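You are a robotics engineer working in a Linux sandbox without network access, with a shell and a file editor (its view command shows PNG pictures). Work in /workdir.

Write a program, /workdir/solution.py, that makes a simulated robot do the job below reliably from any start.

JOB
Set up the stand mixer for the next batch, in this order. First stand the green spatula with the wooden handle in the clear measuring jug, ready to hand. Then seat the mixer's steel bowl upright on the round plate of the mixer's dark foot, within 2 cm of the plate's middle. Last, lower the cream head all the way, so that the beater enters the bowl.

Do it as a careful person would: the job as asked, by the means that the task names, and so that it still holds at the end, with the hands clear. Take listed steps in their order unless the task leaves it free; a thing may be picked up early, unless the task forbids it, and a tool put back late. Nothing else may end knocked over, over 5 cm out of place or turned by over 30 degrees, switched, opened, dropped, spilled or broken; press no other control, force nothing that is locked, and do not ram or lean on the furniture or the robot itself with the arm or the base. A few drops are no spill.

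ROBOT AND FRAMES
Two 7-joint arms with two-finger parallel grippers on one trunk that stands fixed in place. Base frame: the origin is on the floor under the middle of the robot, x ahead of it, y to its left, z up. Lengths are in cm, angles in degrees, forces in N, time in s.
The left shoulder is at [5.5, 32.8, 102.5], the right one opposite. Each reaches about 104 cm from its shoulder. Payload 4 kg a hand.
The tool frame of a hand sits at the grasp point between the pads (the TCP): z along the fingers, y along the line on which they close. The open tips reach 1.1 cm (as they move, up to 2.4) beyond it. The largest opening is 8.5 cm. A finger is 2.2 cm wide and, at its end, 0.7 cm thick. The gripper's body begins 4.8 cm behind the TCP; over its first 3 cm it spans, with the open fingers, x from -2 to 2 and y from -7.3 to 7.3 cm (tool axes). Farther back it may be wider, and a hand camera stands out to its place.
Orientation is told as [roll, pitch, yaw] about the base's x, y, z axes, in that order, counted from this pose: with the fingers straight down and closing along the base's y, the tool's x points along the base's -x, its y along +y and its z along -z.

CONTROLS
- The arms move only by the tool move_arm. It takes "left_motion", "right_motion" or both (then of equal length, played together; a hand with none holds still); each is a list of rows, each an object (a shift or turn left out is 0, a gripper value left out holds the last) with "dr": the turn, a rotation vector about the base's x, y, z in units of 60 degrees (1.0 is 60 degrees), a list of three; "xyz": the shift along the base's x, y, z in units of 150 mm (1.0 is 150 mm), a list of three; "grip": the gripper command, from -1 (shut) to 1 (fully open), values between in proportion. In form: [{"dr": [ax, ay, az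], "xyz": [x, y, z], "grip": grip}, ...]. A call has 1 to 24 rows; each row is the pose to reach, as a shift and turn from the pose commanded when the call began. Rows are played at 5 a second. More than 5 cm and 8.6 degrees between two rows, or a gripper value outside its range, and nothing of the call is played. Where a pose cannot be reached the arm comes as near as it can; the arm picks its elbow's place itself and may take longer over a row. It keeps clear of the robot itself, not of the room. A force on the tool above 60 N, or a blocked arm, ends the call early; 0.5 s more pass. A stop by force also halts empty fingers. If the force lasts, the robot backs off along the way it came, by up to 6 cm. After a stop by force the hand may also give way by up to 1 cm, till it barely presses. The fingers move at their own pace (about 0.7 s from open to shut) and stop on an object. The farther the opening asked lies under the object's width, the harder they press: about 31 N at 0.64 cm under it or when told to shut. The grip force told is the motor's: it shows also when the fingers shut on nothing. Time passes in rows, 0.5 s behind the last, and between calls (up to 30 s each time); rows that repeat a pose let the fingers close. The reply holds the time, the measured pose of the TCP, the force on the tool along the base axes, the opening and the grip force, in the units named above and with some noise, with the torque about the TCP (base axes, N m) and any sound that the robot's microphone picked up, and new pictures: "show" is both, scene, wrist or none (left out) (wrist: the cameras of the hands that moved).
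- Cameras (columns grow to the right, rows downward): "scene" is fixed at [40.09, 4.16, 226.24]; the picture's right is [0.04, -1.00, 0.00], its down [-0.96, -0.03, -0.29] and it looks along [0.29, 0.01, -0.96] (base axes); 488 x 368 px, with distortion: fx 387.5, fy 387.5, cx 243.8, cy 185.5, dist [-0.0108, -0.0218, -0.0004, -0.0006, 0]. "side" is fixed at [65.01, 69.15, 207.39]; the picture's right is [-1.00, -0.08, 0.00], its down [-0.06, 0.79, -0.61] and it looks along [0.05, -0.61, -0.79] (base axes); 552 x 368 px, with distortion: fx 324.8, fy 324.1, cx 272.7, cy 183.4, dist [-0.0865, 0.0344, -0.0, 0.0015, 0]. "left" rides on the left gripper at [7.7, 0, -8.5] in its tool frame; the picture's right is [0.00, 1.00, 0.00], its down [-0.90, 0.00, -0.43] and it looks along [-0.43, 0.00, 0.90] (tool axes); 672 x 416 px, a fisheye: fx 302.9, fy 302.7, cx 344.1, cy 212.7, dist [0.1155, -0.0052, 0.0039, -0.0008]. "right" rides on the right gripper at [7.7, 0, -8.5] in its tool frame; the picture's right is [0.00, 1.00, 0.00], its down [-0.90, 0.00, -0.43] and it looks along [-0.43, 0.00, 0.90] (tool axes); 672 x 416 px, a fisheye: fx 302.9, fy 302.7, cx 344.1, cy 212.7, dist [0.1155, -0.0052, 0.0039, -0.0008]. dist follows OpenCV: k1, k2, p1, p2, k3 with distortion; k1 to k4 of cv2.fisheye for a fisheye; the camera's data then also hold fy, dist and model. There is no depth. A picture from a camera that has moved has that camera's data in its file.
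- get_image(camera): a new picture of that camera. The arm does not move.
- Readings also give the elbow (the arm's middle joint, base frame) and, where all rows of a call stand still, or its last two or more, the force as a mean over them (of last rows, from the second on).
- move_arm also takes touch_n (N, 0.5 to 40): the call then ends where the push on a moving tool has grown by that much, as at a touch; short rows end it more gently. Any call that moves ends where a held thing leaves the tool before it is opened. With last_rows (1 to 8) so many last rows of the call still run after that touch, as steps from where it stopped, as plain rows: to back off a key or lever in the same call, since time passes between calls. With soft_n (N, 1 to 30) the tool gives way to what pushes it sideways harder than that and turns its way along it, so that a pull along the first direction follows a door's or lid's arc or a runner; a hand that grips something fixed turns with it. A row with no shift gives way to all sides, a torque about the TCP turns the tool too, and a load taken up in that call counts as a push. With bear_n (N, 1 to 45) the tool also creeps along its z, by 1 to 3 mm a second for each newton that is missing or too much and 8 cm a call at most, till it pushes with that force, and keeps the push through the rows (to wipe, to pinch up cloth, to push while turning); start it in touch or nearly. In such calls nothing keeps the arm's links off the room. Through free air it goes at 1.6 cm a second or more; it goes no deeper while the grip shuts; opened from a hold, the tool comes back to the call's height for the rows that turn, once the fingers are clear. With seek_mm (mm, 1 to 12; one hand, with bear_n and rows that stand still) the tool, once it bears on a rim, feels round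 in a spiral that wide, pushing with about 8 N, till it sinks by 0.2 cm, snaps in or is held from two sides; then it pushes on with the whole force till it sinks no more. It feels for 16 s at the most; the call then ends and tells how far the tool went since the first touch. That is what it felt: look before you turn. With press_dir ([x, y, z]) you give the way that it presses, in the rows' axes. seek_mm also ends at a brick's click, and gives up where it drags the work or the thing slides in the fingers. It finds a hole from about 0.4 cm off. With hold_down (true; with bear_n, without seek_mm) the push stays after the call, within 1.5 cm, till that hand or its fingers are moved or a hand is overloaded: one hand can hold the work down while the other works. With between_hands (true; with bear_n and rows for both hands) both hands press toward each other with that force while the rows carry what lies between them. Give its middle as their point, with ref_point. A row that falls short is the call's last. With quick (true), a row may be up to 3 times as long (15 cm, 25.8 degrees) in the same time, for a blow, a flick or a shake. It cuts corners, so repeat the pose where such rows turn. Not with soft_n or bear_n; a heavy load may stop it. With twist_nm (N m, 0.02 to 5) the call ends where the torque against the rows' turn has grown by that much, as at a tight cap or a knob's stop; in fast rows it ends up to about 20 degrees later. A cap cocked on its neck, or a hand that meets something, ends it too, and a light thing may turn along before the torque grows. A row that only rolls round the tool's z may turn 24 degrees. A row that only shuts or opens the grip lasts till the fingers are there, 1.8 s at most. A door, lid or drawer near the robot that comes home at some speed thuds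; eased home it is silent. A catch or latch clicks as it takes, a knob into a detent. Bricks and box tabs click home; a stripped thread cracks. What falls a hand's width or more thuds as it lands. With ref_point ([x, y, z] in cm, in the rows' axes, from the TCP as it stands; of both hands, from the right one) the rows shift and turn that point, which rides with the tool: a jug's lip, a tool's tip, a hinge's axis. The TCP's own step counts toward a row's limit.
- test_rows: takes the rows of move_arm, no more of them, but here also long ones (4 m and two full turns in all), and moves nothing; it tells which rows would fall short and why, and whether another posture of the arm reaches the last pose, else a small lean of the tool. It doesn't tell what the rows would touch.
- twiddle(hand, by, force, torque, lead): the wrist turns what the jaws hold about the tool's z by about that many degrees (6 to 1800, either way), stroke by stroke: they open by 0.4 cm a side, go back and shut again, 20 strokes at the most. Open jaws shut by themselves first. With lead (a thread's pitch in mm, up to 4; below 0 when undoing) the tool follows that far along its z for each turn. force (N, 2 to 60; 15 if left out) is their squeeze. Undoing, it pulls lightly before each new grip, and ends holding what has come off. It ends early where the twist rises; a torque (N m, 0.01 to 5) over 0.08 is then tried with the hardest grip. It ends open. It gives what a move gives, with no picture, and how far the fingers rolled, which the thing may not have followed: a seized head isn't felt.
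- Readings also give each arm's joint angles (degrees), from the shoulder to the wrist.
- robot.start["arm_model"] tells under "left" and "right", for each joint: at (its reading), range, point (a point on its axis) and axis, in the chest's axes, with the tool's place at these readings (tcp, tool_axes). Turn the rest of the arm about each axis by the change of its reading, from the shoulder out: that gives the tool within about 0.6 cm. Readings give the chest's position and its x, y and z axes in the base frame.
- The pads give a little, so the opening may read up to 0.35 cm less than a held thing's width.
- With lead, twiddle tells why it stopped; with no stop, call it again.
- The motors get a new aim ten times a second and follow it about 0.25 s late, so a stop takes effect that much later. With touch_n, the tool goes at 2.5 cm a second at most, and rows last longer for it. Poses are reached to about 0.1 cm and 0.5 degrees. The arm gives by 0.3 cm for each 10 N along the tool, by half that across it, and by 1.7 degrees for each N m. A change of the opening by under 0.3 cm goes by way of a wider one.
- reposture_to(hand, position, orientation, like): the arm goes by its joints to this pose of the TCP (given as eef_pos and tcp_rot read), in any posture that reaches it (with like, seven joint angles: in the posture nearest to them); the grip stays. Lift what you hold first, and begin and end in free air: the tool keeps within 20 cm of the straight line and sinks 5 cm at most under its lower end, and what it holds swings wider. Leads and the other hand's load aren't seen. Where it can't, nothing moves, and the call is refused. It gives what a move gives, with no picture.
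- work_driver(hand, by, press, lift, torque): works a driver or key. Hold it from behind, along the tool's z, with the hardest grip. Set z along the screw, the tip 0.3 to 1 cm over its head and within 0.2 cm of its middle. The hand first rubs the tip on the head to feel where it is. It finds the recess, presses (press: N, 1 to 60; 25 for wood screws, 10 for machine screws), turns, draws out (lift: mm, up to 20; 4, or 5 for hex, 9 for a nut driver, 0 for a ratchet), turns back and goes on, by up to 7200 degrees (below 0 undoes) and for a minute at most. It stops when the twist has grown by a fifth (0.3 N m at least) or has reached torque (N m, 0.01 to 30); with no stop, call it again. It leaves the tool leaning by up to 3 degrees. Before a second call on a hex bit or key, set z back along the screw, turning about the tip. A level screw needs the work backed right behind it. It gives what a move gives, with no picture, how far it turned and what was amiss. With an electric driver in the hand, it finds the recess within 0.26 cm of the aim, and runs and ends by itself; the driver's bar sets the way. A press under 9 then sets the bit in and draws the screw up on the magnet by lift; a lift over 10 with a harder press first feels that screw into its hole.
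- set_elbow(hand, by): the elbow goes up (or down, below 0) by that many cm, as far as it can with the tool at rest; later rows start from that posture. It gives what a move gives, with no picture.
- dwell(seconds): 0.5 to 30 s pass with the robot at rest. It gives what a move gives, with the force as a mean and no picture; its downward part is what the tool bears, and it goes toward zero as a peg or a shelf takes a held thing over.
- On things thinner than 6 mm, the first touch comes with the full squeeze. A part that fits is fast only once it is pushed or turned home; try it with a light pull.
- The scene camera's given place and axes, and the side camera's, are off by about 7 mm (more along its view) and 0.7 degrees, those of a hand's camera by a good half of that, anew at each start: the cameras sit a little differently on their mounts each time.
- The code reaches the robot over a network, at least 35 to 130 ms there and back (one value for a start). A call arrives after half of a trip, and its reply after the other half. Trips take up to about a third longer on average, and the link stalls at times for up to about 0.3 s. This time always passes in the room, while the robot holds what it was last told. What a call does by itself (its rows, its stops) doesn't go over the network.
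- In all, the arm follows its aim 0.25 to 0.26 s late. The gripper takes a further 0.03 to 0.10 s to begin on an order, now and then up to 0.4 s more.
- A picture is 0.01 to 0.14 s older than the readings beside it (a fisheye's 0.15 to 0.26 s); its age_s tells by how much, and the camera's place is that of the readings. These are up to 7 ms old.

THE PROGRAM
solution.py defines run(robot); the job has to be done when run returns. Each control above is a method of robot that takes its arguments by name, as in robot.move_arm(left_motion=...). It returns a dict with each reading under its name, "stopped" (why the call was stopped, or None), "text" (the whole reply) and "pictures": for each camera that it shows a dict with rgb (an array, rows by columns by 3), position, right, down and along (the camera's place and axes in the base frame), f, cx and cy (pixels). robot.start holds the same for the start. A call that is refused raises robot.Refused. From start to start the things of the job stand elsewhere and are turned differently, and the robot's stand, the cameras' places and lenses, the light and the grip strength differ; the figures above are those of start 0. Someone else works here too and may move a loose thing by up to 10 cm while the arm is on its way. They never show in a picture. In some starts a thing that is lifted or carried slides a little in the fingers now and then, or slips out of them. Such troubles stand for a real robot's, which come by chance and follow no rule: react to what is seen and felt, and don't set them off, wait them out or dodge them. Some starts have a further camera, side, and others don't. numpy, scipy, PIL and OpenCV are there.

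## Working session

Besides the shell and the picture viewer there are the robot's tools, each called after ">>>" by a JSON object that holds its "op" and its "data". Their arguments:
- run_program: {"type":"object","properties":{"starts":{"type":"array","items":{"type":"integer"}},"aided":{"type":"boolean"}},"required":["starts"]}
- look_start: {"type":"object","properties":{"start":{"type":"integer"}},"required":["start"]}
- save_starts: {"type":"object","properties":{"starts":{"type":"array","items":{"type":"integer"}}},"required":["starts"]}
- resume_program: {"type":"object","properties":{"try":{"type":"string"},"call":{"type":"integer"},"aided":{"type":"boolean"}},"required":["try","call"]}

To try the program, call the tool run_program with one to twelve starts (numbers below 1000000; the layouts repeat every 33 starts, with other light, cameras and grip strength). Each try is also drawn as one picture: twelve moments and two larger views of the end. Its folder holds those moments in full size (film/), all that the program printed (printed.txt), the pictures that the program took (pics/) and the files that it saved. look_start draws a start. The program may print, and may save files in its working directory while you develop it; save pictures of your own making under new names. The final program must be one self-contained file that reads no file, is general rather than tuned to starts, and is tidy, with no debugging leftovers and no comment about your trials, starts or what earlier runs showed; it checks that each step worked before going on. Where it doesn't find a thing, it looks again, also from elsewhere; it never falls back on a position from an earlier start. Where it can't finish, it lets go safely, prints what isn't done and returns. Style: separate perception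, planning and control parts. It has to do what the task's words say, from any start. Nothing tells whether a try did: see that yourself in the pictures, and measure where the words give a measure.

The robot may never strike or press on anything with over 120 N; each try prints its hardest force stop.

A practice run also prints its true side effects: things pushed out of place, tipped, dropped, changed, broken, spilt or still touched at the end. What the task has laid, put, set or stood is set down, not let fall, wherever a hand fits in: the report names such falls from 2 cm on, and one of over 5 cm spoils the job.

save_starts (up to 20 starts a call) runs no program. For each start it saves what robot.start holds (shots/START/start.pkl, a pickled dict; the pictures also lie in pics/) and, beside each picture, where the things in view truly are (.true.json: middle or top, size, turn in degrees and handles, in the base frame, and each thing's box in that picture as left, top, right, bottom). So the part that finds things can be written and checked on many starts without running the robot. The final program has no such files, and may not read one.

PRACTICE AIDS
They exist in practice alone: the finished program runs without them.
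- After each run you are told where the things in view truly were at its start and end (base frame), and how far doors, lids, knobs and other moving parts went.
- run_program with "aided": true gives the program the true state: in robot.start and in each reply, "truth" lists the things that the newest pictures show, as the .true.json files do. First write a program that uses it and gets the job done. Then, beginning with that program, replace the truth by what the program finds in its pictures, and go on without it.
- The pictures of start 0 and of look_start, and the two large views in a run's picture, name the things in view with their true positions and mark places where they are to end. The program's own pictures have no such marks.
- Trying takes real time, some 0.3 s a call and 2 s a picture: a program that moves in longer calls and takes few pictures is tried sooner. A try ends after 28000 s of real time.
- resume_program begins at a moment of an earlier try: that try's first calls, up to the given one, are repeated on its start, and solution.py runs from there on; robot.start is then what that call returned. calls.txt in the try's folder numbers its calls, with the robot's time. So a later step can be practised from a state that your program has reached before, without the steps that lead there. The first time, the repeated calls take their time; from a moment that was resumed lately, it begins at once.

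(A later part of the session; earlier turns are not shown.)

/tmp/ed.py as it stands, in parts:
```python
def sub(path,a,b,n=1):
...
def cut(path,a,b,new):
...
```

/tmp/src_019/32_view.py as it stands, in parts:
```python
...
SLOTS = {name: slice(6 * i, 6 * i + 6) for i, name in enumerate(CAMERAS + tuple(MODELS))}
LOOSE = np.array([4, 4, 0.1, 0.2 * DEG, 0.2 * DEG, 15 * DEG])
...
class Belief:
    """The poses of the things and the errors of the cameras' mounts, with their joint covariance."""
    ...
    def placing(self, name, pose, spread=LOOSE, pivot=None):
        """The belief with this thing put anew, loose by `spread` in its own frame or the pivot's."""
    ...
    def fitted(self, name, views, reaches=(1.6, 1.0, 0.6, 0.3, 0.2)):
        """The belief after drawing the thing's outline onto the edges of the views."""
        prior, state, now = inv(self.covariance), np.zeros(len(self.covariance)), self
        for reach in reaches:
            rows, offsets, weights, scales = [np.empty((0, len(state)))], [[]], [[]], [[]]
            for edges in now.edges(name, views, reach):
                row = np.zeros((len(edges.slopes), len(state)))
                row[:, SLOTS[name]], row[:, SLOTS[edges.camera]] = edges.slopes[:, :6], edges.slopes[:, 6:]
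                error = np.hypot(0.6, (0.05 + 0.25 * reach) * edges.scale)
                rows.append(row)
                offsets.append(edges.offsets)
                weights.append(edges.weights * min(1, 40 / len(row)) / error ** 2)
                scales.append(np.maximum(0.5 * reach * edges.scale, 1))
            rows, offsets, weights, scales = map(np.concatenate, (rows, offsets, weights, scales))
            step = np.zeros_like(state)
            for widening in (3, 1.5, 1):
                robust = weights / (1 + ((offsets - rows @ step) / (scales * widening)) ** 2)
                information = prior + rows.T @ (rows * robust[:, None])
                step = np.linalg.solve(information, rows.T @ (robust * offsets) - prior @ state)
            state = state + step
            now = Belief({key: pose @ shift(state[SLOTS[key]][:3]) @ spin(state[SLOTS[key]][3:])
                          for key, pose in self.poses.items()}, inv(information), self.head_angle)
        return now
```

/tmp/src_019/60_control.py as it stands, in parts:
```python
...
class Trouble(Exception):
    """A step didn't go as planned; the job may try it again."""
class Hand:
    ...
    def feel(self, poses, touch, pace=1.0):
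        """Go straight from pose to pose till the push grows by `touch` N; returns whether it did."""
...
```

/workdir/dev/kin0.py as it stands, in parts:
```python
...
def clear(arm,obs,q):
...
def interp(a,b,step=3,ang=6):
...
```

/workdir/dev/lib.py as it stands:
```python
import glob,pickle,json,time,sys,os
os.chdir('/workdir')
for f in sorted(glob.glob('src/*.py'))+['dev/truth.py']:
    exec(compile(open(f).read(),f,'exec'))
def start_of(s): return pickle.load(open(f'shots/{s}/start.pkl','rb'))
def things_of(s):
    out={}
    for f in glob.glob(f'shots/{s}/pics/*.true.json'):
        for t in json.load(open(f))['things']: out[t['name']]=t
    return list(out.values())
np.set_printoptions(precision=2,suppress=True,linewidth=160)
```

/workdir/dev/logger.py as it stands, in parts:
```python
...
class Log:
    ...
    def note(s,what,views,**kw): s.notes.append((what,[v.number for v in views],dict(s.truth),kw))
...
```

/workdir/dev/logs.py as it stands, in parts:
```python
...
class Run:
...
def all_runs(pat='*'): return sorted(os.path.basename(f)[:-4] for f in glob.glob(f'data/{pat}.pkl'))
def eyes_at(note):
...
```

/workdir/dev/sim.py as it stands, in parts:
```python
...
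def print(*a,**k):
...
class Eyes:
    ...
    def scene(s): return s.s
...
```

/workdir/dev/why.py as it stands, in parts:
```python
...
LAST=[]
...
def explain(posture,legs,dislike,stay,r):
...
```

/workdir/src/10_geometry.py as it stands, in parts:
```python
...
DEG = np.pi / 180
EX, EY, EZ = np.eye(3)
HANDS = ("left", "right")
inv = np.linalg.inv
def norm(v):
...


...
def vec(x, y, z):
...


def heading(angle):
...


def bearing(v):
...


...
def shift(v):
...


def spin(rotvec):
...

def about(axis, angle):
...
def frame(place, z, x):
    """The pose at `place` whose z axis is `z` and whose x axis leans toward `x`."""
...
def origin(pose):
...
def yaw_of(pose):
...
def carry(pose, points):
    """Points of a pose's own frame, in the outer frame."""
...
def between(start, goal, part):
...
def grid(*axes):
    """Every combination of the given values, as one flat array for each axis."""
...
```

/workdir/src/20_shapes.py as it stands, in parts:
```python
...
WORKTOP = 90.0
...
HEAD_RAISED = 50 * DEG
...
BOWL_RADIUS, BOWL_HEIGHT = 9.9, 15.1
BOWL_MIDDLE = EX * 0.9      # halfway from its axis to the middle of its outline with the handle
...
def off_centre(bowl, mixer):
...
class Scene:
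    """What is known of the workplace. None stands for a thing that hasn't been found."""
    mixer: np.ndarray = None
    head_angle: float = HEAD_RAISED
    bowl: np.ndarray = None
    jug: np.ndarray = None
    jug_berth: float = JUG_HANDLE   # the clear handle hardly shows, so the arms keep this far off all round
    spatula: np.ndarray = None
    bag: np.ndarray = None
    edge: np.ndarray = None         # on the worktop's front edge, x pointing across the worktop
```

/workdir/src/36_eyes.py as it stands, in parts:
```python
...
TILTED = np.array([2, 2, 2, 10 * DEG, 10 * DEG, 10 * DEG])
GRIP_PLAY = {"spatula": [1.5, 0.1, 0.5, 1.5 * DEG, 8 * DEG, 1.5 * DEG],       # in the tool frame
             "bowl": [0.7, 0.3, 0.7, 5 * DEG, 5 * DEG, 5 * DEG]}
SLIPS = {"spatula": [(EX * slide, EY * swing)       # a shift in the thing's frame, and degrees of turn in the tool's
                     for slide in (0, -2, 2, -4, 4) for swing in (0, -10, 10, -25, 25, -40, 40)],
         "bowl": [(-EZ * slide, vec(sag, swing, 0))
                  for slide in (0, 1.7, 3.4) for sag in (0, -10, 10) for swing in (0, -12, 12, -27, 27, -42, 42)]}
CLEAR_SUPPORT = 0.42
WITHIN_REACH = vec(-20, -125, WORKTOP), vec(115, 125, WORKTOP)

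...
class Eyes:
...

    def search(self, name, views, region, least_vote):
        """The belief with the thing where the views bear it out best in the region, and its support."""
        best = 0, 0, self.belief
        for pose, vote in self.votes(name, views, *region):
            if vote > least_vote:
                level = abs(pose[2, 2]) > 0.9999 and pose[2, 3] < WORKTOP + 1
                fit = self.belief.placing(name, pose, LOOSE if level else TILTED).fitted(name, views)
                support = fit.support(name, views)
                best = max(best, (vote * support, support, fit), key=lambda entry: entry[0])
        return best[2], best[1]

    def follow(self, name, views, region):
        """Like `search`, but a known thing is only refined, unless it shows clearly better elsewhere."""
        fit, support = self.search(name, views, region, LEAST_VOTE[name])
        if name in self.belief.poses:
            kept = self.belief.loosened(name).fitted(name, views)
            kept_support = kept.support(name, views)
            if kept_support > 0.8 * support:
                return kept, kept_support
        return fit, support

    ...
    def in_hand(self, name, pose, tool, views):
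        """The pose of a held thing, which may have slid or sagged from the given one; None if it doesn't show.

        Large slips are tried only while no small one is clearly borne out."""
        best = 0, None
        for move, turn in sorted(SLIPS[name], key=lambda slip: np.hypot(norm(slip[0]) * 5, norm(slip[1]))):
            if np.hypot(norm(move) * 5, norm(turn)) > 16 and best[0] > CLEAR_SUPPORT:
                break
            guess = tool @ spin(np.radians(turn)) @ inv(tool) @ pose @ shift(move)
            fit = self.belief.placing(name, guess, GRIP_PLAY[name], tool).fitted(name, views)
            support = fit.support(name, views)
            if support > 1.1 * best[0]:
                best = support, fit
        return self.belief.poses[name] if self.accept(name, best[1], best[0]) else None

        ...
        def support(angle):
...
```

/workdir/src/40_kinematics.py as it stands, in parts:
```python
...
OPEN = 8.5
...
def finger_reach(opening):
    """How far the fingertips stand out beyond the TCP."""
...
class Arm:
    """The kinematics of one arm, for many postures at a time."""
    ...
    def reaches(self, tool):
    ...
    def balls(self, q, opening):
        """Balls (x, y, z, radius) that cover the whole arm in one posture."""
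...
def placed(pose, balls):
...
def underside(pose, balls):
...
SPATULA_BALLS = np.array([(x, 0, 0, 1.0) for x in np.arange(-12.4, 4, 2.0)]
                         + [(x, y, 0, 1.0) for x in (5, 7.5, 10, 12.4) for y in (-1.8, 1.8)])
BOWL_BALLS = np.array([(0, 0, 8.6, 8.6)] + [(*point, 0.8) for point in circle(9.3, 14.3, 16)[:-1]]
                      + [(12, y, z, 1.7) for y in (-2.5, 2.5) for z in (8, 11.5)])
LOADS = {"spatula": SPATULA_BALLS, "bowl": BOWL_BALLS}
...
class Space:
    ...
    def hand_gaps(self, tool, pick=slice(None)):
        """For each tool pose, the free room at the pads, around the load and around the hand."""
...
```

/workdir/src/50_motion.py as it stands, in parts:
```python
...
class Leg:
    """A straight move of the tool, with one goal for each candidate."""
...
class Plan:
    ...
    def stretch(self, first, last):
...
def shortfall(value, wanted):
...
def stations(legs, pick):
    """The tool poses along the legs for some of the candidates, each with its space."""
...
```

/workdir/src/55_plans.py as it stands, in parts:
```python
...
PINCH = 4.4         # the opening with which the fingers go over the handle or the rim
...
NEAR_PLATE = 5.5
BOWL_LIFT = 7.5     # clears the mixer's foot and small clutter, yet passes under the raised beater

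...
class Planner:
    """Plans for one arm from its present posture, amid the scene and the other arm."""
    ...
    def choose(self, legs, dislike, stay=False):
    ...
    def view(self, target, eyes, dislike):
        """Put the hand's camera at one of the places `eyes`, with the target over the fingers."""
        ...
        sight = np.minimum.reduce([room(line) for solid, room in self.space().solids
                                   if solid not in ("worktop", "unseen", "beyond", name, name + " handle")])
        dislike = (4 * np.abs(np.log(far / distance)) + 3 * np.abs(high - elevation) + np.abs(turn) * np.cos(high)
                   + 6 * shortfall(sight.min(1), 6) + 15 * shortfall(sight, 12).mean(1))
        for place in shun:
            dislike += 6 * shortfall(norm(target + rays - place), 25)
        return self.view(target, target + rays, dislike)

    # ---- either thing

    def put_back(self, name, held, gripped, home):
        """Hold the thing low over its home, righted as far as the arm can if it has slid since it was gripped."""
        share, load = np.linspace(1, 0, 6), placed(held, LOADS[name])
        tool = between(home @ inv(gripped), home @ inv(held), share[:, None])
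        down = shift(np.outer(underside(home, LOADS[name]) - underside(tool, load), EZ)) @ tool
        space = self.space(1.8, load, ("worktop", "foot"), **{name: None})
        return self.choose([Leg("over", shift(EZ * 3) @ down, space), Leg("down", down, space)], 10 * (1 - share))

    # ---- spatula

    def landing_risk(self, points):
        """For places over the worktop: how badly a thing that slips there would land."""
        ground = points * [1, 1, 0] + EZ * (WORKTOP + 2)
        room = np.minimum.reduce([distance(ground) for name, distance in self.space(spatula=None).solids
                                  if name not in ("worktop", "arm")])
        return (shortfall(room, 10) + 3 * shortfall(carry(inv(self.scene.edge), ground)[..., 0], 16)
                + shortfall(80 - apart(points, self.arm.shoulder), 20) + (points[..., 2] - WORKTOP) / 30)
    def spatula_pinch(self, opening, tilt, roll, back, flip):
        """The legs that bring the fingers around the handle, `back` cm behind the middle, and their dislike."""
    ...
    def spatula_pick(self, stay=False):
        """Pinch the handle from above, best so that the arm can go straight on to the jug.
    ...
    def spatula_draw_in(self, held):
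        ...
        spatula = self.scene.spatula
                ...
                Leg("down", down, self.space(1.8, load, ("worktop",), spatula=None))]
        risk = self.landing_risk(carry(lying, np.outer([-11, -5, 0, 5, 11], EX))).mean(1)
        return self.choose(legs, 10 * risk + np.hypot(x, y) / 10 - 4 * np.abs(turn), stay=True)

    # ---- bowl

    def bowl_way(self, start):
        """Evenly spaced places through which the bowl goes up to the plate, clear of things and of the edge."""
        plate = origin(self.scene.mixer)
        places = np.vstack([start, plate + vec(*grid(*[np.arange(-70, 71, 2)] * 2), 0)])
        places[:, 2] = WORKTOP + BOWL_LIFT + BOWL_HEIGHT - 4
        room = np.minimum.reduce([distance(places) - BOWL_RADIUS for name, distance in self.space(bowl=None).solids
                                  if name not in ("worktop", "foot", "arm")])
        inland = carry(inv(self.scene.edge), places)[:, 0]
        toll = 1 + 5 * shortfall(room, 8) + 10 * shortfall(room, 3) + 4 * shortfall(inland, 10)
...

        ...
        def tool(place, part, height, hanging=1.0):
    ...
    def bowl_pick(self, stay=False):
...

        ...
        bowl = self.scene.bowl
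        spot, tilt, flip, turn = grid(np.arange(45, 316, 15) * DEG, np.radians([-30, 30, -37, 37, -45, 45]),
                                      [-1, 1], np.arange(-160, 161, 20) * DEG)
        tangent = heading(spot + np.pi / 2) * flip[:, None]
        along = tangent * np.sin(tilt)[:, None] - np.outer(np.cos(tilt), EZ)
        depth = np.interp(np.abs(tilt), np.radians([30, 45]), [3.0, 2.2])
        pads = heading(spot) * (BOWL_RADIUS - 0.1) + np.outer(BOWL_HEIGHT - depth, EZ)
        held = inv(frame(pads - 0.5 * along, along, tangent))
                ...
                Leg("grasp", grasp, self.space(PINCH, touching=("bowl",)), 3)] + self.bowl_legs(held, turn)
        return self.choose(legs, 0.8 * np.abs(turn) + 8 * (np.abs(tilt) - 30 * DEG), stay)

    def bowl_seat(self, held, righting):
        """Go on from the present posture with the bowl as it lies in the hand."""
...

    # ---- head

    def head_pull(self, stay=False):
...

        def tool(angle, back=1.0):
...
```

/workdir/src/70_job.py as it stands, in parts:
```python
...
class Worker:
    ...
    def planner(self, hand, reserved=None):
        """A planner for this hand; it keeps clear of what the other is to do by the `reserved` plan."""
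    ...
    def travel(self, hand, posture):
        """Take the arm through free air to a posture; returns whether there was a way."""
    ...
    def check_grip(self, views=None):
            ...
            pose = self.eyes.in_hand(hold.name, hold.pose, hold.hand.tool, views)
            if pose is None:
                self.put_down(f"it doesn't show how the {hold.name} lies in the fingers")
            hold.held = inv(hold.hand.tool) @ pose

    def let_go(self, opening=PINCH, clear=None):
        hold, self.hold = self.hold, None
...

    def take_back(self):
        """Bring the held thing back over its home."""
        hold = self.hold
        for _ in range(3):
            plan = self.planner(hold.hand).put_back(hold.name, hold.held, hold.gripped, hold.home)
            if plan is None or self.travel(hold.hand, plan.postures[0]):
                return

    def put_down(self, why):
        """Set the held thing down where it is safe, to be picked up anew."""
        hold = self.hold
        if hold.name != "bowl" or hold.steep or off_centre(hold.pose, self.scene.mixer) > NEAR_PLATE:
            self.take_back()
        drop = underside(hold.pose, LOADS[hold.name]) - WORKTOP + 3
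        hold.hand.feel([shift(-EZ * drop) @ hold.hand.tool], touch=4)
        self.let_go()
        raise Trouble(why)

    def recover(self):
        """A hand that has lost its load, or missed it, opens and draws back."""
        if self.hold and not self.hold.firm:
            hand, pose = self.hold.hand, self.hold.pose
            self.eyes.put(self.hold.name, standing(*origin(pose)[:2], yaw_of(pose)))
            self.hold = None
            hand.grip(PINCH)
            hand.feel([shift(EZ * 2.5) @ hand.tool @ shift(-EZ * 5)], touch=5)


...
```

```bash
cd /workdir; cat dev/why.py; cat dev/sim.py; cat dev/simall.sh
```

```text
import sys; args=sys.argv[1:]; __name__='x'
exec(open('/workdir/dev/sim.py').read())
from collections import Counter
LAST=[]
_bp=best_plan
def best_plan(posture,legs,dislike,stay,dead):
    r=_bp(posture,legs,dislike,stay,dead); LAST.append((posture,legs,dislike,stay,r)); return r
def explain(posture,legs,dislike,stay,r):
    arm=legs[0].space.arm; n=len(dislike)
    ok=np.logical_and.reduce([arm.reaches(l.goal) for l in legs]); pick=np.flatnonzero(ok)
    if stay:
        here=np.repeat(arm.forward(posture[None])[0],n,0); legs=[Leg('here',here,Space(arm,[])),replace(legs[0],steps=4)]+legs[1:]
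    builtins.print('   ',arm.hand,[l.name for l in legs][-3:],'stay' if stay else '', 'n',n,'reach',len(pick),'plan',r and round(r.cost,1),end=' ')
    if not len(pick): builtins.print(); return
    pick=pick[:1500]; worst={}
    for si,(tool,space) in enumerate(stations(legs,pick)):
        for s in space.solids:
            g=replace(space,solids=[s]).hand_gaps(tool,pick)
            for k,part in enumerate(('pad','load','hand')): worst[s[0],part,si]=np.minimum(worst.get((s[0],part,si),99),g[:,k])
    keys=list(worst); M=np.array([worst[k] for k in keys]); best=np.argsort(-M.min(0))
    builtins.print('free',(M.min(0)>0).sum(),'best',[(pick[b].item(),round(M[:,b].min().item(),1),keys[M[:,b].argmin()]) for b in best[:3]])
    good=pick[M.min(0)>0][:60]
    if len(good) and not r:
        q=arm.seeds(legs[0].goal[good],10) if not stay else np.tile(posture,(len(good),1,1)); g=np.repeat(good,q.shape[1]); q,arr=arm.solve(q.reshape(-1,7),legs[0].goal[g],14); why=Counter(); alive=arr.copy(); why['noik']=int((~arr).sum())
        for i,(tool,space) in enumerate(stations(legs,g)):
            q,arr=arm.solve(q,tool,3); pts=arm.forward(q)[1]; why['ik',i]+=int((alive&~arr).sum()); alive&=arr
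            for s in space.solids:
                bad=replace(space,solids=[s]).link_gap(pts)<=0; why[s[0]]+=int((alive&bad).sum()); alive&=~bad
        builtins.print('        ',+why,'alive',alive.sum())
for seed in map(int,args[1:]):
    mode=args[0]
    s=seed%100; robot=R(); robot.start=start_of(s); W.sc=truth_scene(things_of(s)); W.sc.edge,W.sc.bag=room(s)
    W.rng=np.random.default_rng(seed); W.hold=None; W.steps=W.hops=0; W.sag=None
    W.slip=W.rng.choice(['spatula','spatula','bowl']) if 's' in mode else None; W.mover=W.rng.choice(['spatula','jug','bowl']) if 'm' in mode else None
    job=Job(robot)
    for k in range(5):
        LAST.clear()
        try: job.carry_on(); builtins.print(seed,'ok'); break
        except Trouble as t:
            if 'slipped' in str(t): continue
            f=lambda p:f'({p[0,3]:.0f},{p[1,3]:.0f},{yaw_of(p)/DEG:.0f})'
            builtins.print(seed,t,*[n+f(getattr(W.sc,n)) for n in('spatula','jug','bowl','mixer','bag','edge')])
            for x in LAST[-4:]: explain(*x)
            break
"""Kinematic stand-in: planning only. usage: sim.py mode first last [variants]"""
exec(open('/workdir/dev/lib.py').read())
import copy, builtins
VERB=int(os.environ.get('V',0))
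def print(*a,**k):
    if VERB or str(a[0]).startswith(('Trouble','Not','#')): builtins.print(*a,**k,flush=True)
class W: pass
def clear_of(sc,name,pose):
    sh=np.array([[5.5,32.8,102],[5.5,-32.8,102]])
    s2=replace(sc,**{name:None},edge=None)
    balls=placed(pose,{'spatula':SPATULA_BALLS,'bowl':BOWL_BALLS,'jug':np.array([(0,0,z,5.8) for z in (5,10)]+[(9,0,8,1.5)])}[name])
    g=min((d(balls[:,:3])-balls[:,3]).min() for n,d in obstacles(s2,sh) if n not in('worktop','unseen','jug handle'))
    x=carry(inv(sc.edge),origin(pose))[0]
    return g>0 and {'spatula':1,'bowl':6,'jug':6}[name]<x<52
class SimHand(Hand):
    def __init__(s,robot,name,readings): Hand0.__init__(s,robot,name,readings); s.q=np.radians(robot.start[name+'_joint angles']); s.op=8.5
    tool=property(lambda s:s.arm.forward(s.q[None])[0][0]); posture=property(lambda s:s.q); opening=property(lambda s:s.op)
    def grip(s,o):
        s.op=o
        if o==0:
            if norm(carry(head_pose(W.sc.mixer,W.sc.head_angle),BAR)-origin(s.tool))<1.6: s.op=1.1
            for n,w in(('spatula',1.8),('bowl',.7)):
                l=carry(inv(getattr(W.sc,n)),origin(s.tool))
                if (n=='spatula' and abs(l[1])<2 and abs(l[2])<4 and abs(l[0])<13) or (n=='bowl' and abs(norm(l[:2])-9.8)<1.5 and l[2]<15):
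                    W.hold=(s,n,inv(s.tool)@getattr(W.sc,n)); s.op=w
                    if n=='bowl':
                        ax=unit(np.cross(EZ,origin(W.sc.bowl)-origin(s.tool))); g=origin(s.tool); W.sag=inv(s.tool)@shift(g)@about(ax,W.rng.uniform(2,12)*DEG)@shift(-g)@s.tool
        elif W.hold and W.hold[0] is s:
            n=W.hold[1]; W.hold=None; p=getattr(W.sc,n)
            if n=='bowl': W.sc.bowl=standing(*origin(p)[:2],yaw_of(p),PLATE_TOP if off_centre(p,W.sc.mixer)<6 else 0)
            elif abs(p[2,0])<.5: W.sc.spatula=standing(*origin(p)[:2],yaw_of(p),.65)
    def moved(s):
        W.steps+=1
        if W.hold and W.hold[0] is s:
            _,n,h=W.hold
            if n=='bowl' and W.sag is not None: W.hold=(s,n,W.sag@h); W.sag=None; h=W.hold[2]
            setattr(W.sc,n,s.tool@h)
            if n==W.slip and W.rng.random()<(.06 if n=='spatula' else .03):
                p=s.tool@h
                for k in range(200):
                    new=standing(*(origin(p)[:2]+W.rng.normal(size=2)*(3+k/10)),yaw_of(p)+W.rng.normal()*.5,.65 if n=='spatula' else 0)
                    if clear_of(W.sc,n,new): break
                print('  SLIP',n,origin(p),origin(new),yaw_of(new)/DEG); setattr(W.sc,n,new); W.hold=None; s.op=0; W.slip=None; raise Trouble('slipped')
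        n=W.mover
        if n and norm(origin(s.tool)-origin(getattr(W.sc,n))-EZ*(0 if n=='spatula' else 15))<(25 if n=='jug' else 17):
            for k in range(50):
                new=shift(heading(W.rng.uniform(0,7))*W.rng.uniform(6,10))@getattr(W.sc,n)@about(EZ,W.rng.normal()*.2)
                if clear_of(W.sc,n,new): print('  MOVE',n,origin(new)); setattr(W.sc,n,new); break
            W.mover=None
    def feel(s,poses,touch,pace=1):
        for a,b in zip([s.tool]+poses,poses):
            m,r=difference(a,b); n=int(max(norm(m)/(.5 if m[2]<-.9*norm(m) else 2),norm(r)/.1))+1
            for k in range(1,n+1):
                s.q,ok=s.arm.solve(s.q[None],between(a,b,k/n)[None],4); s.q=s.q[0]; s.moved()
                if W.hold and W.hold[0] is s and m[2]<-.9*norm(m):
                    p=getattr(W.sc,W.hold[1])
                    low=min(carry(p,SPATULA_TIP)[2]-.4,origin(p)[2]-.6) if W.hold[1]=='spatula' else origin(p)[2]-(PLATE_TOP if off_centre(p,W.sc.mixer)<6 else 0)
                    if low<WORKTOP: return True
                if s.op==1.1:
                    l=carry(inv(W.sc.mixer),carry(s.tool,EZ*1.))-HINGE; W.sc.head_angle=max(0,np.arctan2(l[2],-l[0])-np.arctan2(BAR[2],-BAR[0]))
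                    if W.sc.head_angle==0: return True
        return False
    def hop(s,q,splits=2):
        q0=s.q; W.hops+=1
        for t in (.33,.66,1): s.q=q0+(q-q0)*t; s.moved()
Hand0=Hand; Hand=SimHand
Rig.look=lambda s,*a,**k:[1]; Rig.first_views=lambda s:[1]
class Eyes:
    def __init__(s): s.s=Scene()
    def scene(s): return s.s
    def focus(s,v): return origin(W.sc.mixer)+EZ*10
    def track(s,n,v,place=None):
        setattr(s.s,n,shift(W.rng.normal(size=3)*[.05,.05,0])@getattr(W.sc,n)); return True
    find=track
    def spot_jug(s,v,p): return s.track('jug',v)
    def stays(s,n,v): return apart(origin(getattr(s.s,n)),origin(getattr(W.sc,n)))<2
    def map_room(s,v): s.s.edge=W.sc.edge; s.s.bag=W.sc.bag
    def jug_places(s,v): return [origin(W.sc.jug)]
    def put(s,n,p): setattr(s.s,n,p)
    def see_bowl_handle(s,v): pass
    def in_hand(s,n,p,t,v): return getattr(W.sc,n)
    def see_head(s,v): s.s.head_angle=W.sc.head_angle
class R: pass
def room(s):
    import re
    f=glob.glob(f'runs/*_start{s}/detail.txt')+glob.glob(f'runs/*_start{s}/printed.txt')
    for g in f:
        m=re.search(r'edge \[([^\]]*)\] (\S+) bag \(array\(\[([^\]]*)\]',open(g).read())
        if m: e=[float(x) for x in m[1].split()]; b=[float(x) for x in m[3].split(',')]; y=float(m[2])*DEG; return standing(*e[:2],y),standing(*b[:2],y)
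    return standing(50,0),standing(92,-56)
_go=Worker.go
def go(self,hand,planning,reserved=None):
    try: return _go(self,hand,planning,reserved)
    except Trouble:
        import traceback; p=planning(self.planner(hand,reserved))
        print('#   go failed',hand.name,[f.name for f in traceback.extract_stack()[-4:-1]],'plan',p and round(p.cost,1),end=' '); raise
Worker.go=go
ATTEMPTS=6
if __name__=='__main__':
  mode=sys.argv[1]
  for seed in map(int,sys.argv[2:]):
    s=seed%100; robot=R(); robot.start=start_of(s); W.sc=truth_scene(things_of(s)); W.sc.edge,W.sc.bag=room(s)
    W.rng=np.random.default_rng(seed); W.hold=None; W.steps=W.hops=0; W.sag=None
    W.slip=W.rng.choice(['spatula','spatula','bowl']) if 's' in mode else None; W.mover=W.rng.choice(['spatula','jug','bowl']) if 'm' in mode else None
    t=time.time(); print('# seed',seed,W.slip,W.mover,end=' '); run(robot); print('#  hops',W.hops,'%.0fs'%(time.time()-t))
#!/bin/bash
# simall.sh mode offset
cd /workdir; export OMP_NUM_THREADS=1
python3 dev/sim.py $1 $(seq $2 2 $(($2+22))) > /tmp/a.txt 2>&1 &
python3 dev/sim.py $1 $(seq $(($2+1)) 2 $(($2+22))) > /tmp/b.txt 2>&1; wait
cat /tmp/a.txt /tmp/b.txt | uniq -c | cut -c6-200
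```

```bash
cd /workdir; python3 - <<'E'
s=open('dev/why.py').read()
open('dev/why_lib.py','w').write(s[:s.index('for seed in map')].replace("import sys; args=sys.argv[1:]; __name__='x'","import sys; __name__='x'").replace("exec(open('/workdir/dev/sim.py').read())","import builtins; exec(open('/workdir/dev/logs.py').read())")+'''
def planner_at(run,note,hand):
    r=Run(run); e=eyes_at(note); s=int(run.split('start')[1])%33; st=start_of(s)
    raw=r.raw[note[1][0]]; arms={h:Arm(st,h) for h in HANDS}; other=[h for h in HANDS if h!=hand][0]
    return Planner(arms[hand],raw['q'][hand],e.scene(),np.array([a.shoulder for a in arms.values()]),arms[other].balls(raw['q'][other],OPEN),[])
''')
E
cat > dev/r5.py <<'E'
exec(open('/workdir/dev/why_lib.py').read())
for run,v in (('020_start14',12),('020_start14',20),('020_start7',19)):
  r=Run(run); note=[x for x in r.notes if x[0]=='track jug' and x[1][0]==v][0]
  for hand in HANDS:
    p=planner_at(run,note,hand); LAST.clear(); print(run,hand,origin(p.scene.spatula),'edge',origin(p.scene.edge),yaw_of(p.scene.edge)/DEG)
    plan=p.spatula_pick()
    for x in LAST: explain(*x)
E
OMP_NUM_THREADS=1 python3 dev/r5.py
```

```text
020_start14 left [57.52 -0.84 90.73] edge [53.99  0.84 90.  ] 0.8911598250400563
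    left ['then down', 'then leant', 'then clear']  n 972 reach 45 plan None free 0 best [(453, -0.1, ('jug handle', 'hand', 3)), (456, -0.1, ('jug handle', 'hand', 3)), (454, -0.1, ('jug handle', 'hand', 3))]
    left ['above', 'grasp']  n 98 reach 56 plan 25.0 free 49 best [(10, 2.7, ('spatula', 'hand', 3)), (11, 2.7, ('spatula', 'hand', 3)), (12, 2.7, ('spatula', 'hand', 3))]
    left ['above', 'grasp']  n 686 reach 396 plan 28.5 free 325 best [(53, 2.4, ('spatula', 'hand', 3)), (52, 2.4, ('spatula', 'hand', 3)), (51, 2.4, ('spatula', 'hand', 3))]
020_start14 right [57.52 -0.84 90.73] edge [53.99  0.84 90.  ] 0.8911598250400563
    right ['then down', 'then leant', 'then clear']  n 972 reach 359 plan None free 0 best [(482, -0.1, ('jug handle', 'hand', 3)), (483, -0.1, ('jug handle', 'hand', 3)), (484, -0.1, ('jug handle', 'hand', 3))]
    right ['above', 'grasp']  n 98 reach 86 plan 24.2 free 56 best [(9, 2.7, ('spatula', 'hand', 3)), (10, 2.7, ('spatula', 'hand', 3)), (11, 2.7, ('spatula', 'hand', 3))]
    right ['above', 'grasp']  n 686 reach 508 plan 27.6 free 319 best [(52, 2.4, ('spatula', 'hand', 3)), (53, 2.4, ('spatula', 'hand', 3)), (50, 2.4, ('spatula', 'hand', 3))]
020_start14 left [60.8  -1.15 90.7 ] edge [53.99  0.84 90.  ] 0.8911598250400563
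    left ['then down', 'then leant', 'then clear']  n 972 reach 0 plan None 
    left ['above', 'grasp']  n 98 reach 48 plan 26.7 free 42 best [(63, 2.3, ('foot', 'hand', 3)), (69, 1.7, ('foot', 'hand', 3)), (68, 1.7, ('foot', 'hand', 3))]
    left ['above', 'grasp']  n 686 reach 342 plan 29.1 free 260 best [(52, 2.4, ('spatula', 'hand', 3)), (53, 2.4, ('spatula', 'hand', 3)), (51, 2.4, ('spatula', 'hand', 3))]
020_start14 right [60.8  -1.15 90.7 ] edge [53.99  0.84 90.  ] 0.8911598250400563
    right ['then down', 'then leant', 'then clear']  n 972 reach 351 plan None free 0 best [(364, -0.4, ('jug handle', 'hand', 3)), (365, -0.4, ('jug handle', 'hand', 3)), (366, -0.4, ('jug handle', 'hand', 3))]
    right ['above', 'grasp']  n 98 reach 72 plan 25.6 free 44 best [(63, 2.3, ('foot', 'hand', 3)), (27, 1.5, ('foot', 'hand', 3)), (26, 1.5, ('foot', 'hand', 3))]
    right ['above', 'grasp']  n 686 reach 436 plan 28.1 free 253 best [(53, 2.4, ('spatula', 'hand', 3)), (52, 2.4, ('spatula', 'hand', 3)), (51, 2.4, ('spatula', 'hand', 3))]
020_start7 left [53.44 -6.18 90.66] edge [44.4   0.12 90.  ] 0.1564465001633747
    left ['then down', 'then leant', 'then clear']  n 972 reach 108 plan None free 0 best [(447, -2.2, ('jug handle', 'hand', 3)), (443, -2.2, ('jug handle', 'hand', 3)), (442, -2.2, ('jug handle', 'hand', 3))]
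    left ['above', 'grasp']  n 98 reach 62 plan 26.1 free 34 best [(66, 2.7, ('spatula', 'hand', 3)), (67, 2.7, ('spatula', 'hand', 3)), (65, 2.7, ('spatula', 'hand', 3))]
    left ['above', 'grasp']  n 686 reach 424 plan 29.6 free 216 best [(53, 2.4, ('spatula', 'hand', 3)), (439, 2.4, ('spatula', 'hand', 3)), (442, 2.4, ('spatula', 'hand', 3))]
020_start7 right [53.44 -6.18 90.66] edge [44.4   0.12 90.  ] 0.1564465001633747
    right ['then down', 'then leant', 'then clear']  n 972 reach 389 plan None free 0 best [(483, -2.2, ('jug handle', 'hand', 3)), (484, -2.2, ('jug handle', 'hand', 3)), (485, -2.2, ('jug handle', 'hand', 3))]
    right ['above', 'grasp']  n 98 reach 90 plan 26.2 free 28 best [(66, 2.7, ('spatula', 'hand', 3)), (67, 2.7, ('spatula', 'hand', 3)), (65, 2.7, ('spatula', 'hand', 3))]
    right ['above', 'grasp']  n 686 reach 610 plan 28.8 free 198 best [(53, 2.4, ('spatula', 'hand', 3)), (439, 2.4, ('spatula', 'hand', 3)), (443, 2.4, ('spatula', 'hand', 3))]
```

```bash
cd /workdir; rm -rf /tmp/src_020; cp -r src /tmp/src_020; cat /tmp/ed.py; cat > /tmp/e1.py <<'E'
exec(open('/tmp/ed.py').read())
V,Y,P,J,M='src/32_view.py','src/36_eyes.py','src/55_plans.py','src/70_job.py','src/20_shapes.py'
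sub(V,'''    head_angle: float = HEAD_RAISED

    @classmethod''','''    head_angle: float = HEAD_RAISED
    surprise: float = 0.0       # by how many standard deviations the latest fit has changed it

    @classmethod''')
sub(V,'''            now = Belief({key: pose @ shift(state[SLOTS[key]][:3]) @ spin(state[SLOTS[key]][3:])
                          for key, pose in self.poses.items()}, inv(information), self.head_angle)''',
'''            poses = {key: pose @ shift(state[SLOTS[key]][:3]) @ spin(state[SLOTS[key]][3:])
                     for key, pose in self.poses.items()}
            now = Belief(poses, inv(information), self.head_angle, np.sqrt(state @ prior @ state))''')
sub(Y,'''    def search(self, name, views, region, least_vote):''','''    def fit_anew(self, name, pose, views):
        level = abs(pose[2, 2]) > 0.9995 and pose[2, 3] < WORKTOP + 1
        return self.belief.placing(name, pose, LOOSE if level else TILTED).fitted(name, views)

    def search(self, name, views, region, least_vote):''')
sub(Y,'''                level = abs(pose[2, 2]) > 0.9999 and pose[2, 3] < WORKTOP + 1
                fit = self.belief.placing(name, pose, LOOSE if level else TILTED).fitted(name, views)
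''','''                fit = self.fit_anew(name, pose, views)
''')
sub(Y,'''            kept_support = kept.support''','''            if kept.surprise > 5:       # it has been moved, which must not be blamed on the cameras
                kept = self.fit_anew(name, kept.poses[name], views)
            kept_support = kept.support''')
cut(Y,'SLIPS = {','CLEAR_SUPPORT =','''SLIPS = {"spatula": [(EX * slide, EY * swing)
                     for slide in (0, -2, 2, -4, 4) for swing in (0, -10, 10, -25, 25, -40, 40)],
         "bowl": [(-EZ * slide, vec(-sag, swing, 0))
                  for slide, sags in ((0, (0, 10)), (1.7, (0, 12)), (3.4, (0, 12, 26, 40, 52)))
                  for sag in sags for swing in (0, -13, 13, -27, 27, -42, 42) if sag + abs(swing) < 70]}
''')
sub(Y,'''class Eyes:''','''def slipped(pose, tool, move, turn):
    """The pose of a held thing after a shift and a turn, in degrees, about the fingertips.

    Their z axis is the thing's own, and their y axis runs across the pads toward the thing's middle."""
    tips = carry(tool, EZ * finger_reach(0))
    inward = tool[:3, 1] * np.copysign(1, tool[:3, 1] @ (origin(pose) - tips))
    axes = frame(tips, pose[:3, 2], np.cross(inward, pose[:3, 2]))
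    return axes @ spin(np.radians(turn)) @ shift(move) @ inv(axes) @ pose


class Eyes:''')
sub(Y,'''            guess = tool @ spin(np.radians(turn)) @ inv(tool) @ pose @ shift(move)
            fit = self.belief.placing(name, guess, GRIP_PLAY[name], tool).fitted(name, views)''',
'''            fit = self.belief.placing(name, slipped(pose, tool, move, turn), GRIP_PLAY[name], tool).fitted(name, views)''')
E
python3 /tmp/e1.py; cat > dev/r6.py <<'E'
exec(open('/workdir/dev/logs.py').read())
names=(all_runs('019*')+all_runs('020*'))[int(sys.argv[1])::2]
for n in names:
    r=Run(n)
    for note in r.notes:
        if not note[0].startswith('in_hand'): continue
        e=eyes_at(note); name,pose,tool=note[3]['args']; views=[r.view(i) for i in note[1]]; t=time.time()
        p=e.in_hand(name,pose,tool,views); tr=note[2]['mixer bowl' if name=='bowl' else 'silicone spatula']['centre']
        if p is None: print(n,name,note[1][0],'NONE'); continue
        err=norm(carry(p,vec(1.85,0,7.5) if name=='bowl' else EX*0)-tr)
        print(n,name,note[1][0],'err %.2f sup %.2f tilt %.0f %.1fs'%(err,e.belief.support(name,views),np.arccos(min(1,abs(p[2,2])))/DEG,time.time()-t),flush=True)
E
export OMP_NUM_THREADS=1; python3 dev/r6.py 0 > /tmp/r6a.txt & python3 dev/r6.py 1 > /tmp/r6b.txt; wait; cat /tmp/r6a.txt /tmp/r6b.txt > /tmp/r6.txt; wc -l /tmp/r6.txt; sort -k5 -n -r /tmp/r6.txt | head -12; echo; sort -k7 -n /tmp/r6.txt | head -8; grep -E "020_start12 bowl|019_start20 bowl|NONE" /tmp/r6.txt
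```

```text
def sub(path,a,b,n=1):
    s=open(path).read(); assert s.count(a)>=1,(path,a); open(path,'w').write(s.replace(a,b) if n==0 else s.replace(a,b,n))
def cut(path,a,b,new):
    s=open(path).read(); i=s.index(a); j=s.index(b,i) if b else len(s); open(path,'w').write(s[:i]+new+s[j:])
163 /tmp/r6.txt
019_start22 bowl 50 err 1.52 sup 0.64 tilt 8 0.3s
020_start7 spatula 33 err 0.79 sup 0.54 tilt 3 0.2s
020_start7 spatula 50 err 0.78 sup 0.46 tilt 90 0.5s
020_start7 spatula 46 err 0.74 sup 0.47 tilt 89 0.5s
020_start7 spatula 41 err 0.66 sup 0.58 tilt 2 0.2s
019_start20 bowl 51 err 0.64 sup 0.47 tilt 40 2.3s
019_start36 spatula 28 err 0.56 sup 0.54 tilt 90 0.5s
019_start13 spatula 24 err 0.53 sup 0.58 tilt 88 0.5s
019_start15 spatula 28 err 0.52 sup 0.51 tilt 90 0.5s
019_start15 spatula 24 err 0.51 sup 0.50 tilt 89 0.5s
019_start33 spatula 19 err 0.49 sup 0.58 tilt 0 0.2s
019_start51 bowl 50 err 0.48 sup 0.50 tilt 1 0.3s

020_start12 spatula 28 err 0.29 sup 0.41 tilt 90 2.1s
019_start14 spatula 48 err 0.22 sup 0.42 tilt 88 0.5s
019_start33 bowl 50 err 0.36 sup 0.42 tilt 1 2.0s
019_start16 spatula 31 err 0.28 sup 0.43 tilt 88 0.5s
019_start16 spatula 35 err 0.25 sup 0.44 tilt 90 0.5s
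020_start12 spatula 24 err 0.29 sup 0.44 tilt 88 0.5s
019_start33 spatula 28 err 0.41 sup 0.45 tilt 90 0.5s
019_start17 spatula 19 err 0.22 sup 0.46 tilt 1 0.2s
019_start20 bowl 50 err 0.22 sup 0.67 tilt 5 0.3s
019_start20 bowl 51 err 0.64 sup 0.47 tilt 40 2.3s
019_start20 bowl 66 err 0.16 sup 0.54 tilt 4 0.2s
019_start20 bowl 67 err 0.22 sup 0.55 tilt 5 0.7s
019_start20 bowl 71 err 0.28 sup 0.57 tilt 0 0.6s
020_start12 bowl 50 err 0.22 sup 0.61 tilt 1 0.7s
020_start12 bowl 54 err 0.09 sup 0.48 tilt 29 2.3s
```

```bash
cd /workdir; cat > dev/r7.py <<'E'
exec(open('/workdir/dev/why_lib.py').read())
run='020_start45'; r=Run(run); note=[x for x in r.notes if x[0]=='track mixer' and x[1][0]==54][0]
p=planner_at(run,note,'left'); tool=r.raw[54]['tools']['left']; held=inv(tool)@p.scene.bowl
print(p.bowl_way(carry(p.scene.bowl,BOWL_MIDDLE))[:,:2].T)
p.bowl_seat(held,1); explain(*LAST[-1])
posture,legs,dislike,stay,_=LAST[-1]
for i,(tool,space) in enumerate(stations(legs,np.arange(len(dislike)))):
    g=space.hand_gaps(tool,np.arange(len(dislike))); print(i,'pad/load/hand at turn -20..20',g[15*9:20*9:9].T.round(1).tolist(), p.arm.reaches(tool)[15*9:20*9:9]*1)
E
OMP_NUM_THREADS=1 python3 dev/r7.py
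```

```text
[[61.79 62.17 62.3  62.3  62.3  62.3  62.49 63.87 66.2  69.04 72.12 75.21 78.3 ]
 [17.7  14.64 11.56  8.47  5.38  2.3  -0.75 -3.51 -5.32 -6.37 -6.37 -6.37 -6.37]]
    left ['over', 'seated', 'clear'] stay n 315 reach 6 plan None free 0 best [(153, -0.4, ('column', 'load', 16)), (154, -0.4, ('column', 'load', 16)), (155, -0.4, ('column', 'load', 16))]
0 pad/load/hand at turn -20..20 [[21.8, 21.8, 21.8, 21.8, 21.8], [3.8, 3.8, 3.8, 3.8, 3.8], [20.1, 20.1, 20.1, 20.1, 20.1]] [1 1 1 1 1]
1 pad/load/hand at turn -20..20 [[21.7, 21.5, 21.4, 21.3, 21.1], [2.4, 2.4, 2.4, 2.4, 2.5], [19.4, 19.4, 19.5, 19.5, 19.6]] [1 1 1 1 1]
2 pad/load/hand at turn -20..20 [[21.5, 21.3, 21.0, 20.8, 20.5], [2.0, 2.0, 2.0, 2.0, 2.1], [18.8, 19.0, 19.1, 19.2, 19.3]] [1 1 1 1 1]
3 pad/load/hand at turn -20..20 [[21.7, 21.5, 21.2, 20.8, 20.5], [1.7, 1.7, 1.7, 1.8, 1.9], [18.4, 18.6, 18.8, 19.0, 19.1]] [1 1 1 1 1]
4 pad/load/hand at turn -20..20 [[22.3, 22.0, 21.7, 21.3, 20.9], [1.5, 1.9, 1.5, 1.5, 1.7], [18.0, 18.3, 18.6, 18.8, 19.0]] [1 1 1 1 1]
5 pad/load/hand at turn -20..20 [[23.1, 22.9, 22.6, 22.0, 21.3], [1.5, 1.5, 2.0, 2.1, 1.8], [17.7, 18.2, 18.6, 18.9, 18.7]] [1 1 1 1 1]
6 pad/load/hand at turn -20..20 [[23.3, 22.6, 21.8, 21.0, 20.1], [3.5, 2.5, 2.1, 2.4, 2.8], [17.5, 18.1, 18.5, 17.1, 15.9]] [1 1 1 1 1]
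7 pad/load/hand at turn -20..20 [[21.5, 20.7, 19.5, 18.2, 17.0], [5.2, 4.1, 2.7, 2.0, 2.3], [16.3, 17.1, 16.9, 15.4, 14.4]] [1 1 1 1 1]
8 pad/load/hand at turn -20..20 [[19.1, 18.3, 17.0, 15.6, 14.3], [4.5, 4.3, 3.6, 1.9, 1.1], [14.2, 14.6, 14.9, 14.9, 14.1]] [1 1 1 1 1]
9 pad/load/hand at turn -20..20 [[16.4, 15.8, 15.0, 13.7, 12.6], [2.9, 3.3, 3.0, 2.5, 0.8], [11.3, 11.7, 12.0, 12.0, 11.3]] [1 1 1 1 1]
10 pad/load/hand at turn -20..20 [[13.7, 13.2, 12.5, 11.9, 11.2], [1.5, 1.2, 1.6, 1.2, 0.5], [8.7, 9.0, 9.2, 9.0, 8.3]] [1 1 1 1 1]
11 pad/load/hand at turn -20..20 [[11.2, 10.7, 10.1, 9.5, 8.9], [-0.1, 0.4, -0.1, 0.5, -0.0], [6.3, 6.5, 6.4, 5.9, 5.3]] [1 1 1 1 1]
12 pad/load/hand at turn -20..20 [[9.1, 8.5, 8.0, 7.6, 7.3], [-0.4, -0.6, -0.4, -0.7, -0.3], [3.8, 3.6, 3.3, 2.8, 2.3]] [0 1 1 1 1]
13 pad/load/hand at turn -20..20 [[9.4, 9.0, 8.8, 8.4, 7.8], [0.9, 0.8, 0.9, 0.9, 1.0], [3.1, 2.7, 2.2, 1.7, 1.3]] [0 1 1 1 0]
14 pad/load/hand at turn -20..20 [[10.1, 9.9, 9.0, 8.0, 7.4], [2.1, 2.1, 2.4, 2.5, 2.7], [2.5, 1.9, 1.5, 1.5, 0.9]] [0 1 1 0 0]
15 pad/load/hand at turn -20..20 [[11.4, 9.7, 8.3, 7.3, 6.7], [2.1, 2.1, 2.4, 2.5, 2.7], [2.9, 2.2, 1.9, 1.9, 2.1]] [1 1 1 1 0]
16 pad/load/hand at turn -20..20 [[8.7, 8.5, 8.0, 7.6, 6.9], [12.8, 11.0, 9.2, 7.8, 6.9], [2.9, 2.4, 1.9, 1.8, 1.2]] [1 1 1 1 0]
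17 pad/load/hand at turn -20..20 [[7.0, 6.6, 6.4, 6.2, 5.7], [11.1, 10.9, 10.9, 9.8, 8.8], [3.0, 2.6, 2.2, 1.7, 1.0]] [0 1 1 1 0]
18 pad/load/hand at turn -20..20 [[5.8, 5.1, 4.7, 4.5, 4.6], [9.7, 9.4, 9.3, 9.4, 9.0], [2.4, 2.2, 2.1, 1.6, 1.0]] [0 1 1 0 0]
```

```bash
cd /workdir; cat > /tmp/e2.py <<'E'
exec(open('/tmp/ed.py').read())
V,Y,P,J,M,K='src/32_view.py','src/36_eyes.py','src/55_plans.py','src/70_job.py','src/20_shapes.py','src/40_kinematics.py'
sub(P,'''if name not in ("worktop", "foot", "arm")])
        inland''','''if name not in ("worktop", "foot", "beater", "arm")])
        inland''')
cut(P,'    # ---- either thing','    # ---- spatula','')
sub(P,'''        risk = self.landing_risk(carry(lying, np.outer([-11, -5, 0, 5, 11], EX))).mean(1)
        return self.choose(legs, 10 * risk + np.hypot(x, y) / 10 - 4 * np.abs(turn), stay=True)
''','''        risk = self.landing_risk(carry(lying, np.outer([-11, -5, 0, 5, 11], EX))).mean(1)
        usual_grasp = self.spatula_pinch(PINCH, *np.array([[10 * DEG], [0], [7], [1]]))[0][1].goal
        room = self.space(PINCH, spatula=None).hand_gaps(lying @ inv(spatula) @ usual_grasp)[:, 2]
        return self.choose(legs, 10 * risk + 8 * shortfall(room, 2.5) + np.hypot(x, y) / 10 - 4 * np.abs(turn), stay=True)

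    def spatula_return(self, hold):
        """Lay the spatula at its home, righted as far as the arm can if it has swung in the fingers."""
        share, load = np.linspace(1, 0, 6), placed(hold.held, SPATULA_BALLS)
        tool = between(hold.home @ inv(hold.gripped), hold.home @ inv(hold.held), share[:, None])
        down = shift(np.outer(underside(hold.home, SPATULA_BALLS) - underside(tool, load) + 1, EZ)) @ tool
        space = self.space(1.8, load, ("worktop", "foot"), spatula=None)
        return self.choose([Leg("over", shift(EZ * 2) @ down, space), Leg("low", down, space)], 10 * (1 - share))
''')
sub(P,'''np.radians([-30, 30, -37, 37, -45, 45]),
                                      [-1, 1], np.arange(-160, 161, 20) * DEG)''','''np.outer([23, 30, 37, 45], [-DEG, DEG]).ravel(),
                                      [-1, 1], np.arange(-160, 161, 20) * DEG)''')
sub(P,'''        depth = np.interp(np.abs(tilt), np.radians([30, 45]), [3.0, 2.2])
''','''        depth = 5.3 * np.cos(tilt) - 2 * np.abs(np.sin(tilt)) - 0.25     # the palm stays just off the rim
''')
sub(P,'''0.8 * np.abs(turn) + 8 * (np.abs(tilt) - 30 * DEG), stay)''','''0.8 * np.abs(turn) + 1.6 * (3.9 - depth) ** 2, stay)''')
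sub(P,'''    # ---- head
''','''    def bowl_return(self, hold):
        """Set the bowl down at its home. One that hangs by its lip is drawn upright over the worktop as it lands."""
        tips = carry(inv(hold.gripped), EZ * finger_reach(0))
        outward, (_, _, middle, radius) = heading(bearing(tips)), BOWL_BALLS[0]
        share, turn = grid([1, 0.7, 0.4, 0], np.radians([0, -20, 20, -40, 40]))
        legs = []
        for name, part, height in [("over", 1, 3)] + [(f"roll {i}", 1 - i / 4, 0.8) for i in range(4)] + [("low", 0, 0.8)]:
            sag = HANGING * hold.steep * share * part
            bowl = (shift(EZ * (middle + height) - np.outer(radius * sag, outward)) @ about(np.cross(outward, EZ), sag)
                    @ shift(-EZ * middle))
            tool = shift(carry(bowl, outward * BOWL_RADIUS + EZ * BOWL_HEIGHT) - tips) @ inv(hold.gripped)
            space = self.space(0.6, placed(inv(tool) @ bowl, BOWL_BALLS), ("worktop", "foot"), bowl=None)
            legs.append(Leg(name, hold.home @ about(EZ, turn) @ tool, space))
        return self.choose(legs, 12 * (1 - share) + 2 * np.abs(turn))

    # ---- head
''')
sub(P,'''BOWL_LIFT = 7.5 ''','''HANGING = 50 * DEG  # the tilt of a bowl that hangs freely by its lip
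BOWL_LIFT = 7.5 ''')
sub(J,'''            if pose is None:
                self.put_down(f"it doesn't show how the {hold.name} lies in the fingers")
''','''            if pose is None:
                if hold.name == "bowl":     # the worst is taken to be so
                    hold.held = inv(hold.hand.tool) @ slipped(hold.pose, hold.hand.tool, -EZ * 3, -EX * HANGING / DEG)
                self.put_down(f"it doesn't show how the {hold.name} lies in the fingers")
''')
cut(J,'    def take_back(self):','    def recover(self):','''    def take_back(self):
        """Bring the held thing back over its home; returns the plan for setting it down, or None."""
        hold = self.hold
        rise = WORKTOP + 2 - underside(hold.pose, LOADS[hold.name])
        if rise > 1.5:
            hold.hand.feel([shift(EZ * rise) @ hold.hand.tool], touch=20)
        for _ in range(3):
            plan = (Planner.bowl_return if hold.name == "bowl" else Planner.spatula_return)(self.planner(hold.hand), hold)
            if plan is None or self.travel(hold.hand, plan.postures[0]):
                return plan
        return None

    def put_down(self, why):
        """Set the held thing down where it is safe, to be picked up anew."""
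        hold = self.hold
        if hold.name != "bowl" or hold.steep or off_centre(hold.pose, self.scene.mixer) > NEAR_PLATE:
            plan = self.take_back()
            if plan:
                hold.hand.feel(plan.stretch("over", "low"), touch=12)
                hold.held = hold.gripped if hold.name == "bowl" else hold.held
        drop = underside(hold.pose, LOADS[hold.name]) - WORKTOP + 3
        hold.hand.feel([shift(-EZ * drop) @ hold.hand.tool], touch=4)
        self.let_go()
        raise Trouble(why)

''')
E
python3 /tmp/e2.py; dev/simall.sh x 0
```

```text
 1 # seed 0 None None #  hops 56 11s
 1 # seed 2 None None #  hops 67 11s
 1 # seed 4 None None #  hops 49 12s
 1 # seed 6 None None #  hops 54 8s
 1 # seed 8 None None #  hops 61 12s
 1 # seed 10 None None #  hops 53 12s
 1 # seed 12 None None #  hops 63 10s
 1 # seed 14 None None #  hops 56 12s
 1 # seed 16 None None #  hops 54 11s
 1 # seed 18 None None #  hops 79 12s
 1 # seed 20 None None #  hops 52 9s
 1 # seed 22 None None #   go failed left ['lower_spatula', 'watch_jug', 'peer'] plan 11.2 Trouble: the left arm can't get to where it is needed.
 1 #   go failed left ['lower_spatula', 'watch_jug', 'peer'] plan 13.0 Trouble: the left arm can't get to where it is needed.
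 1 #  hops 57 25s
 1 # seed 1 None None #  hops 49 12s
 1 # seed 3 None None #  hops 50 10s
 1 # seed 5 None None #  hops 56 8s
 1 # seed 7 None None #  hops 58 11s
 1 # seed 9 None None #  hops 65 11s
 1 # seed 11 None None #  hops 73 13s
 1 # seed 13 None None #  hops 57 10s
 1 # seed 15 None None #  hops 58 11s
 1 # seed 17 None None #  hops 52 9s
 1 # seed 19 None None #  hops 54 10s
 1 # seed 21 None None #  hops 55 10s
```

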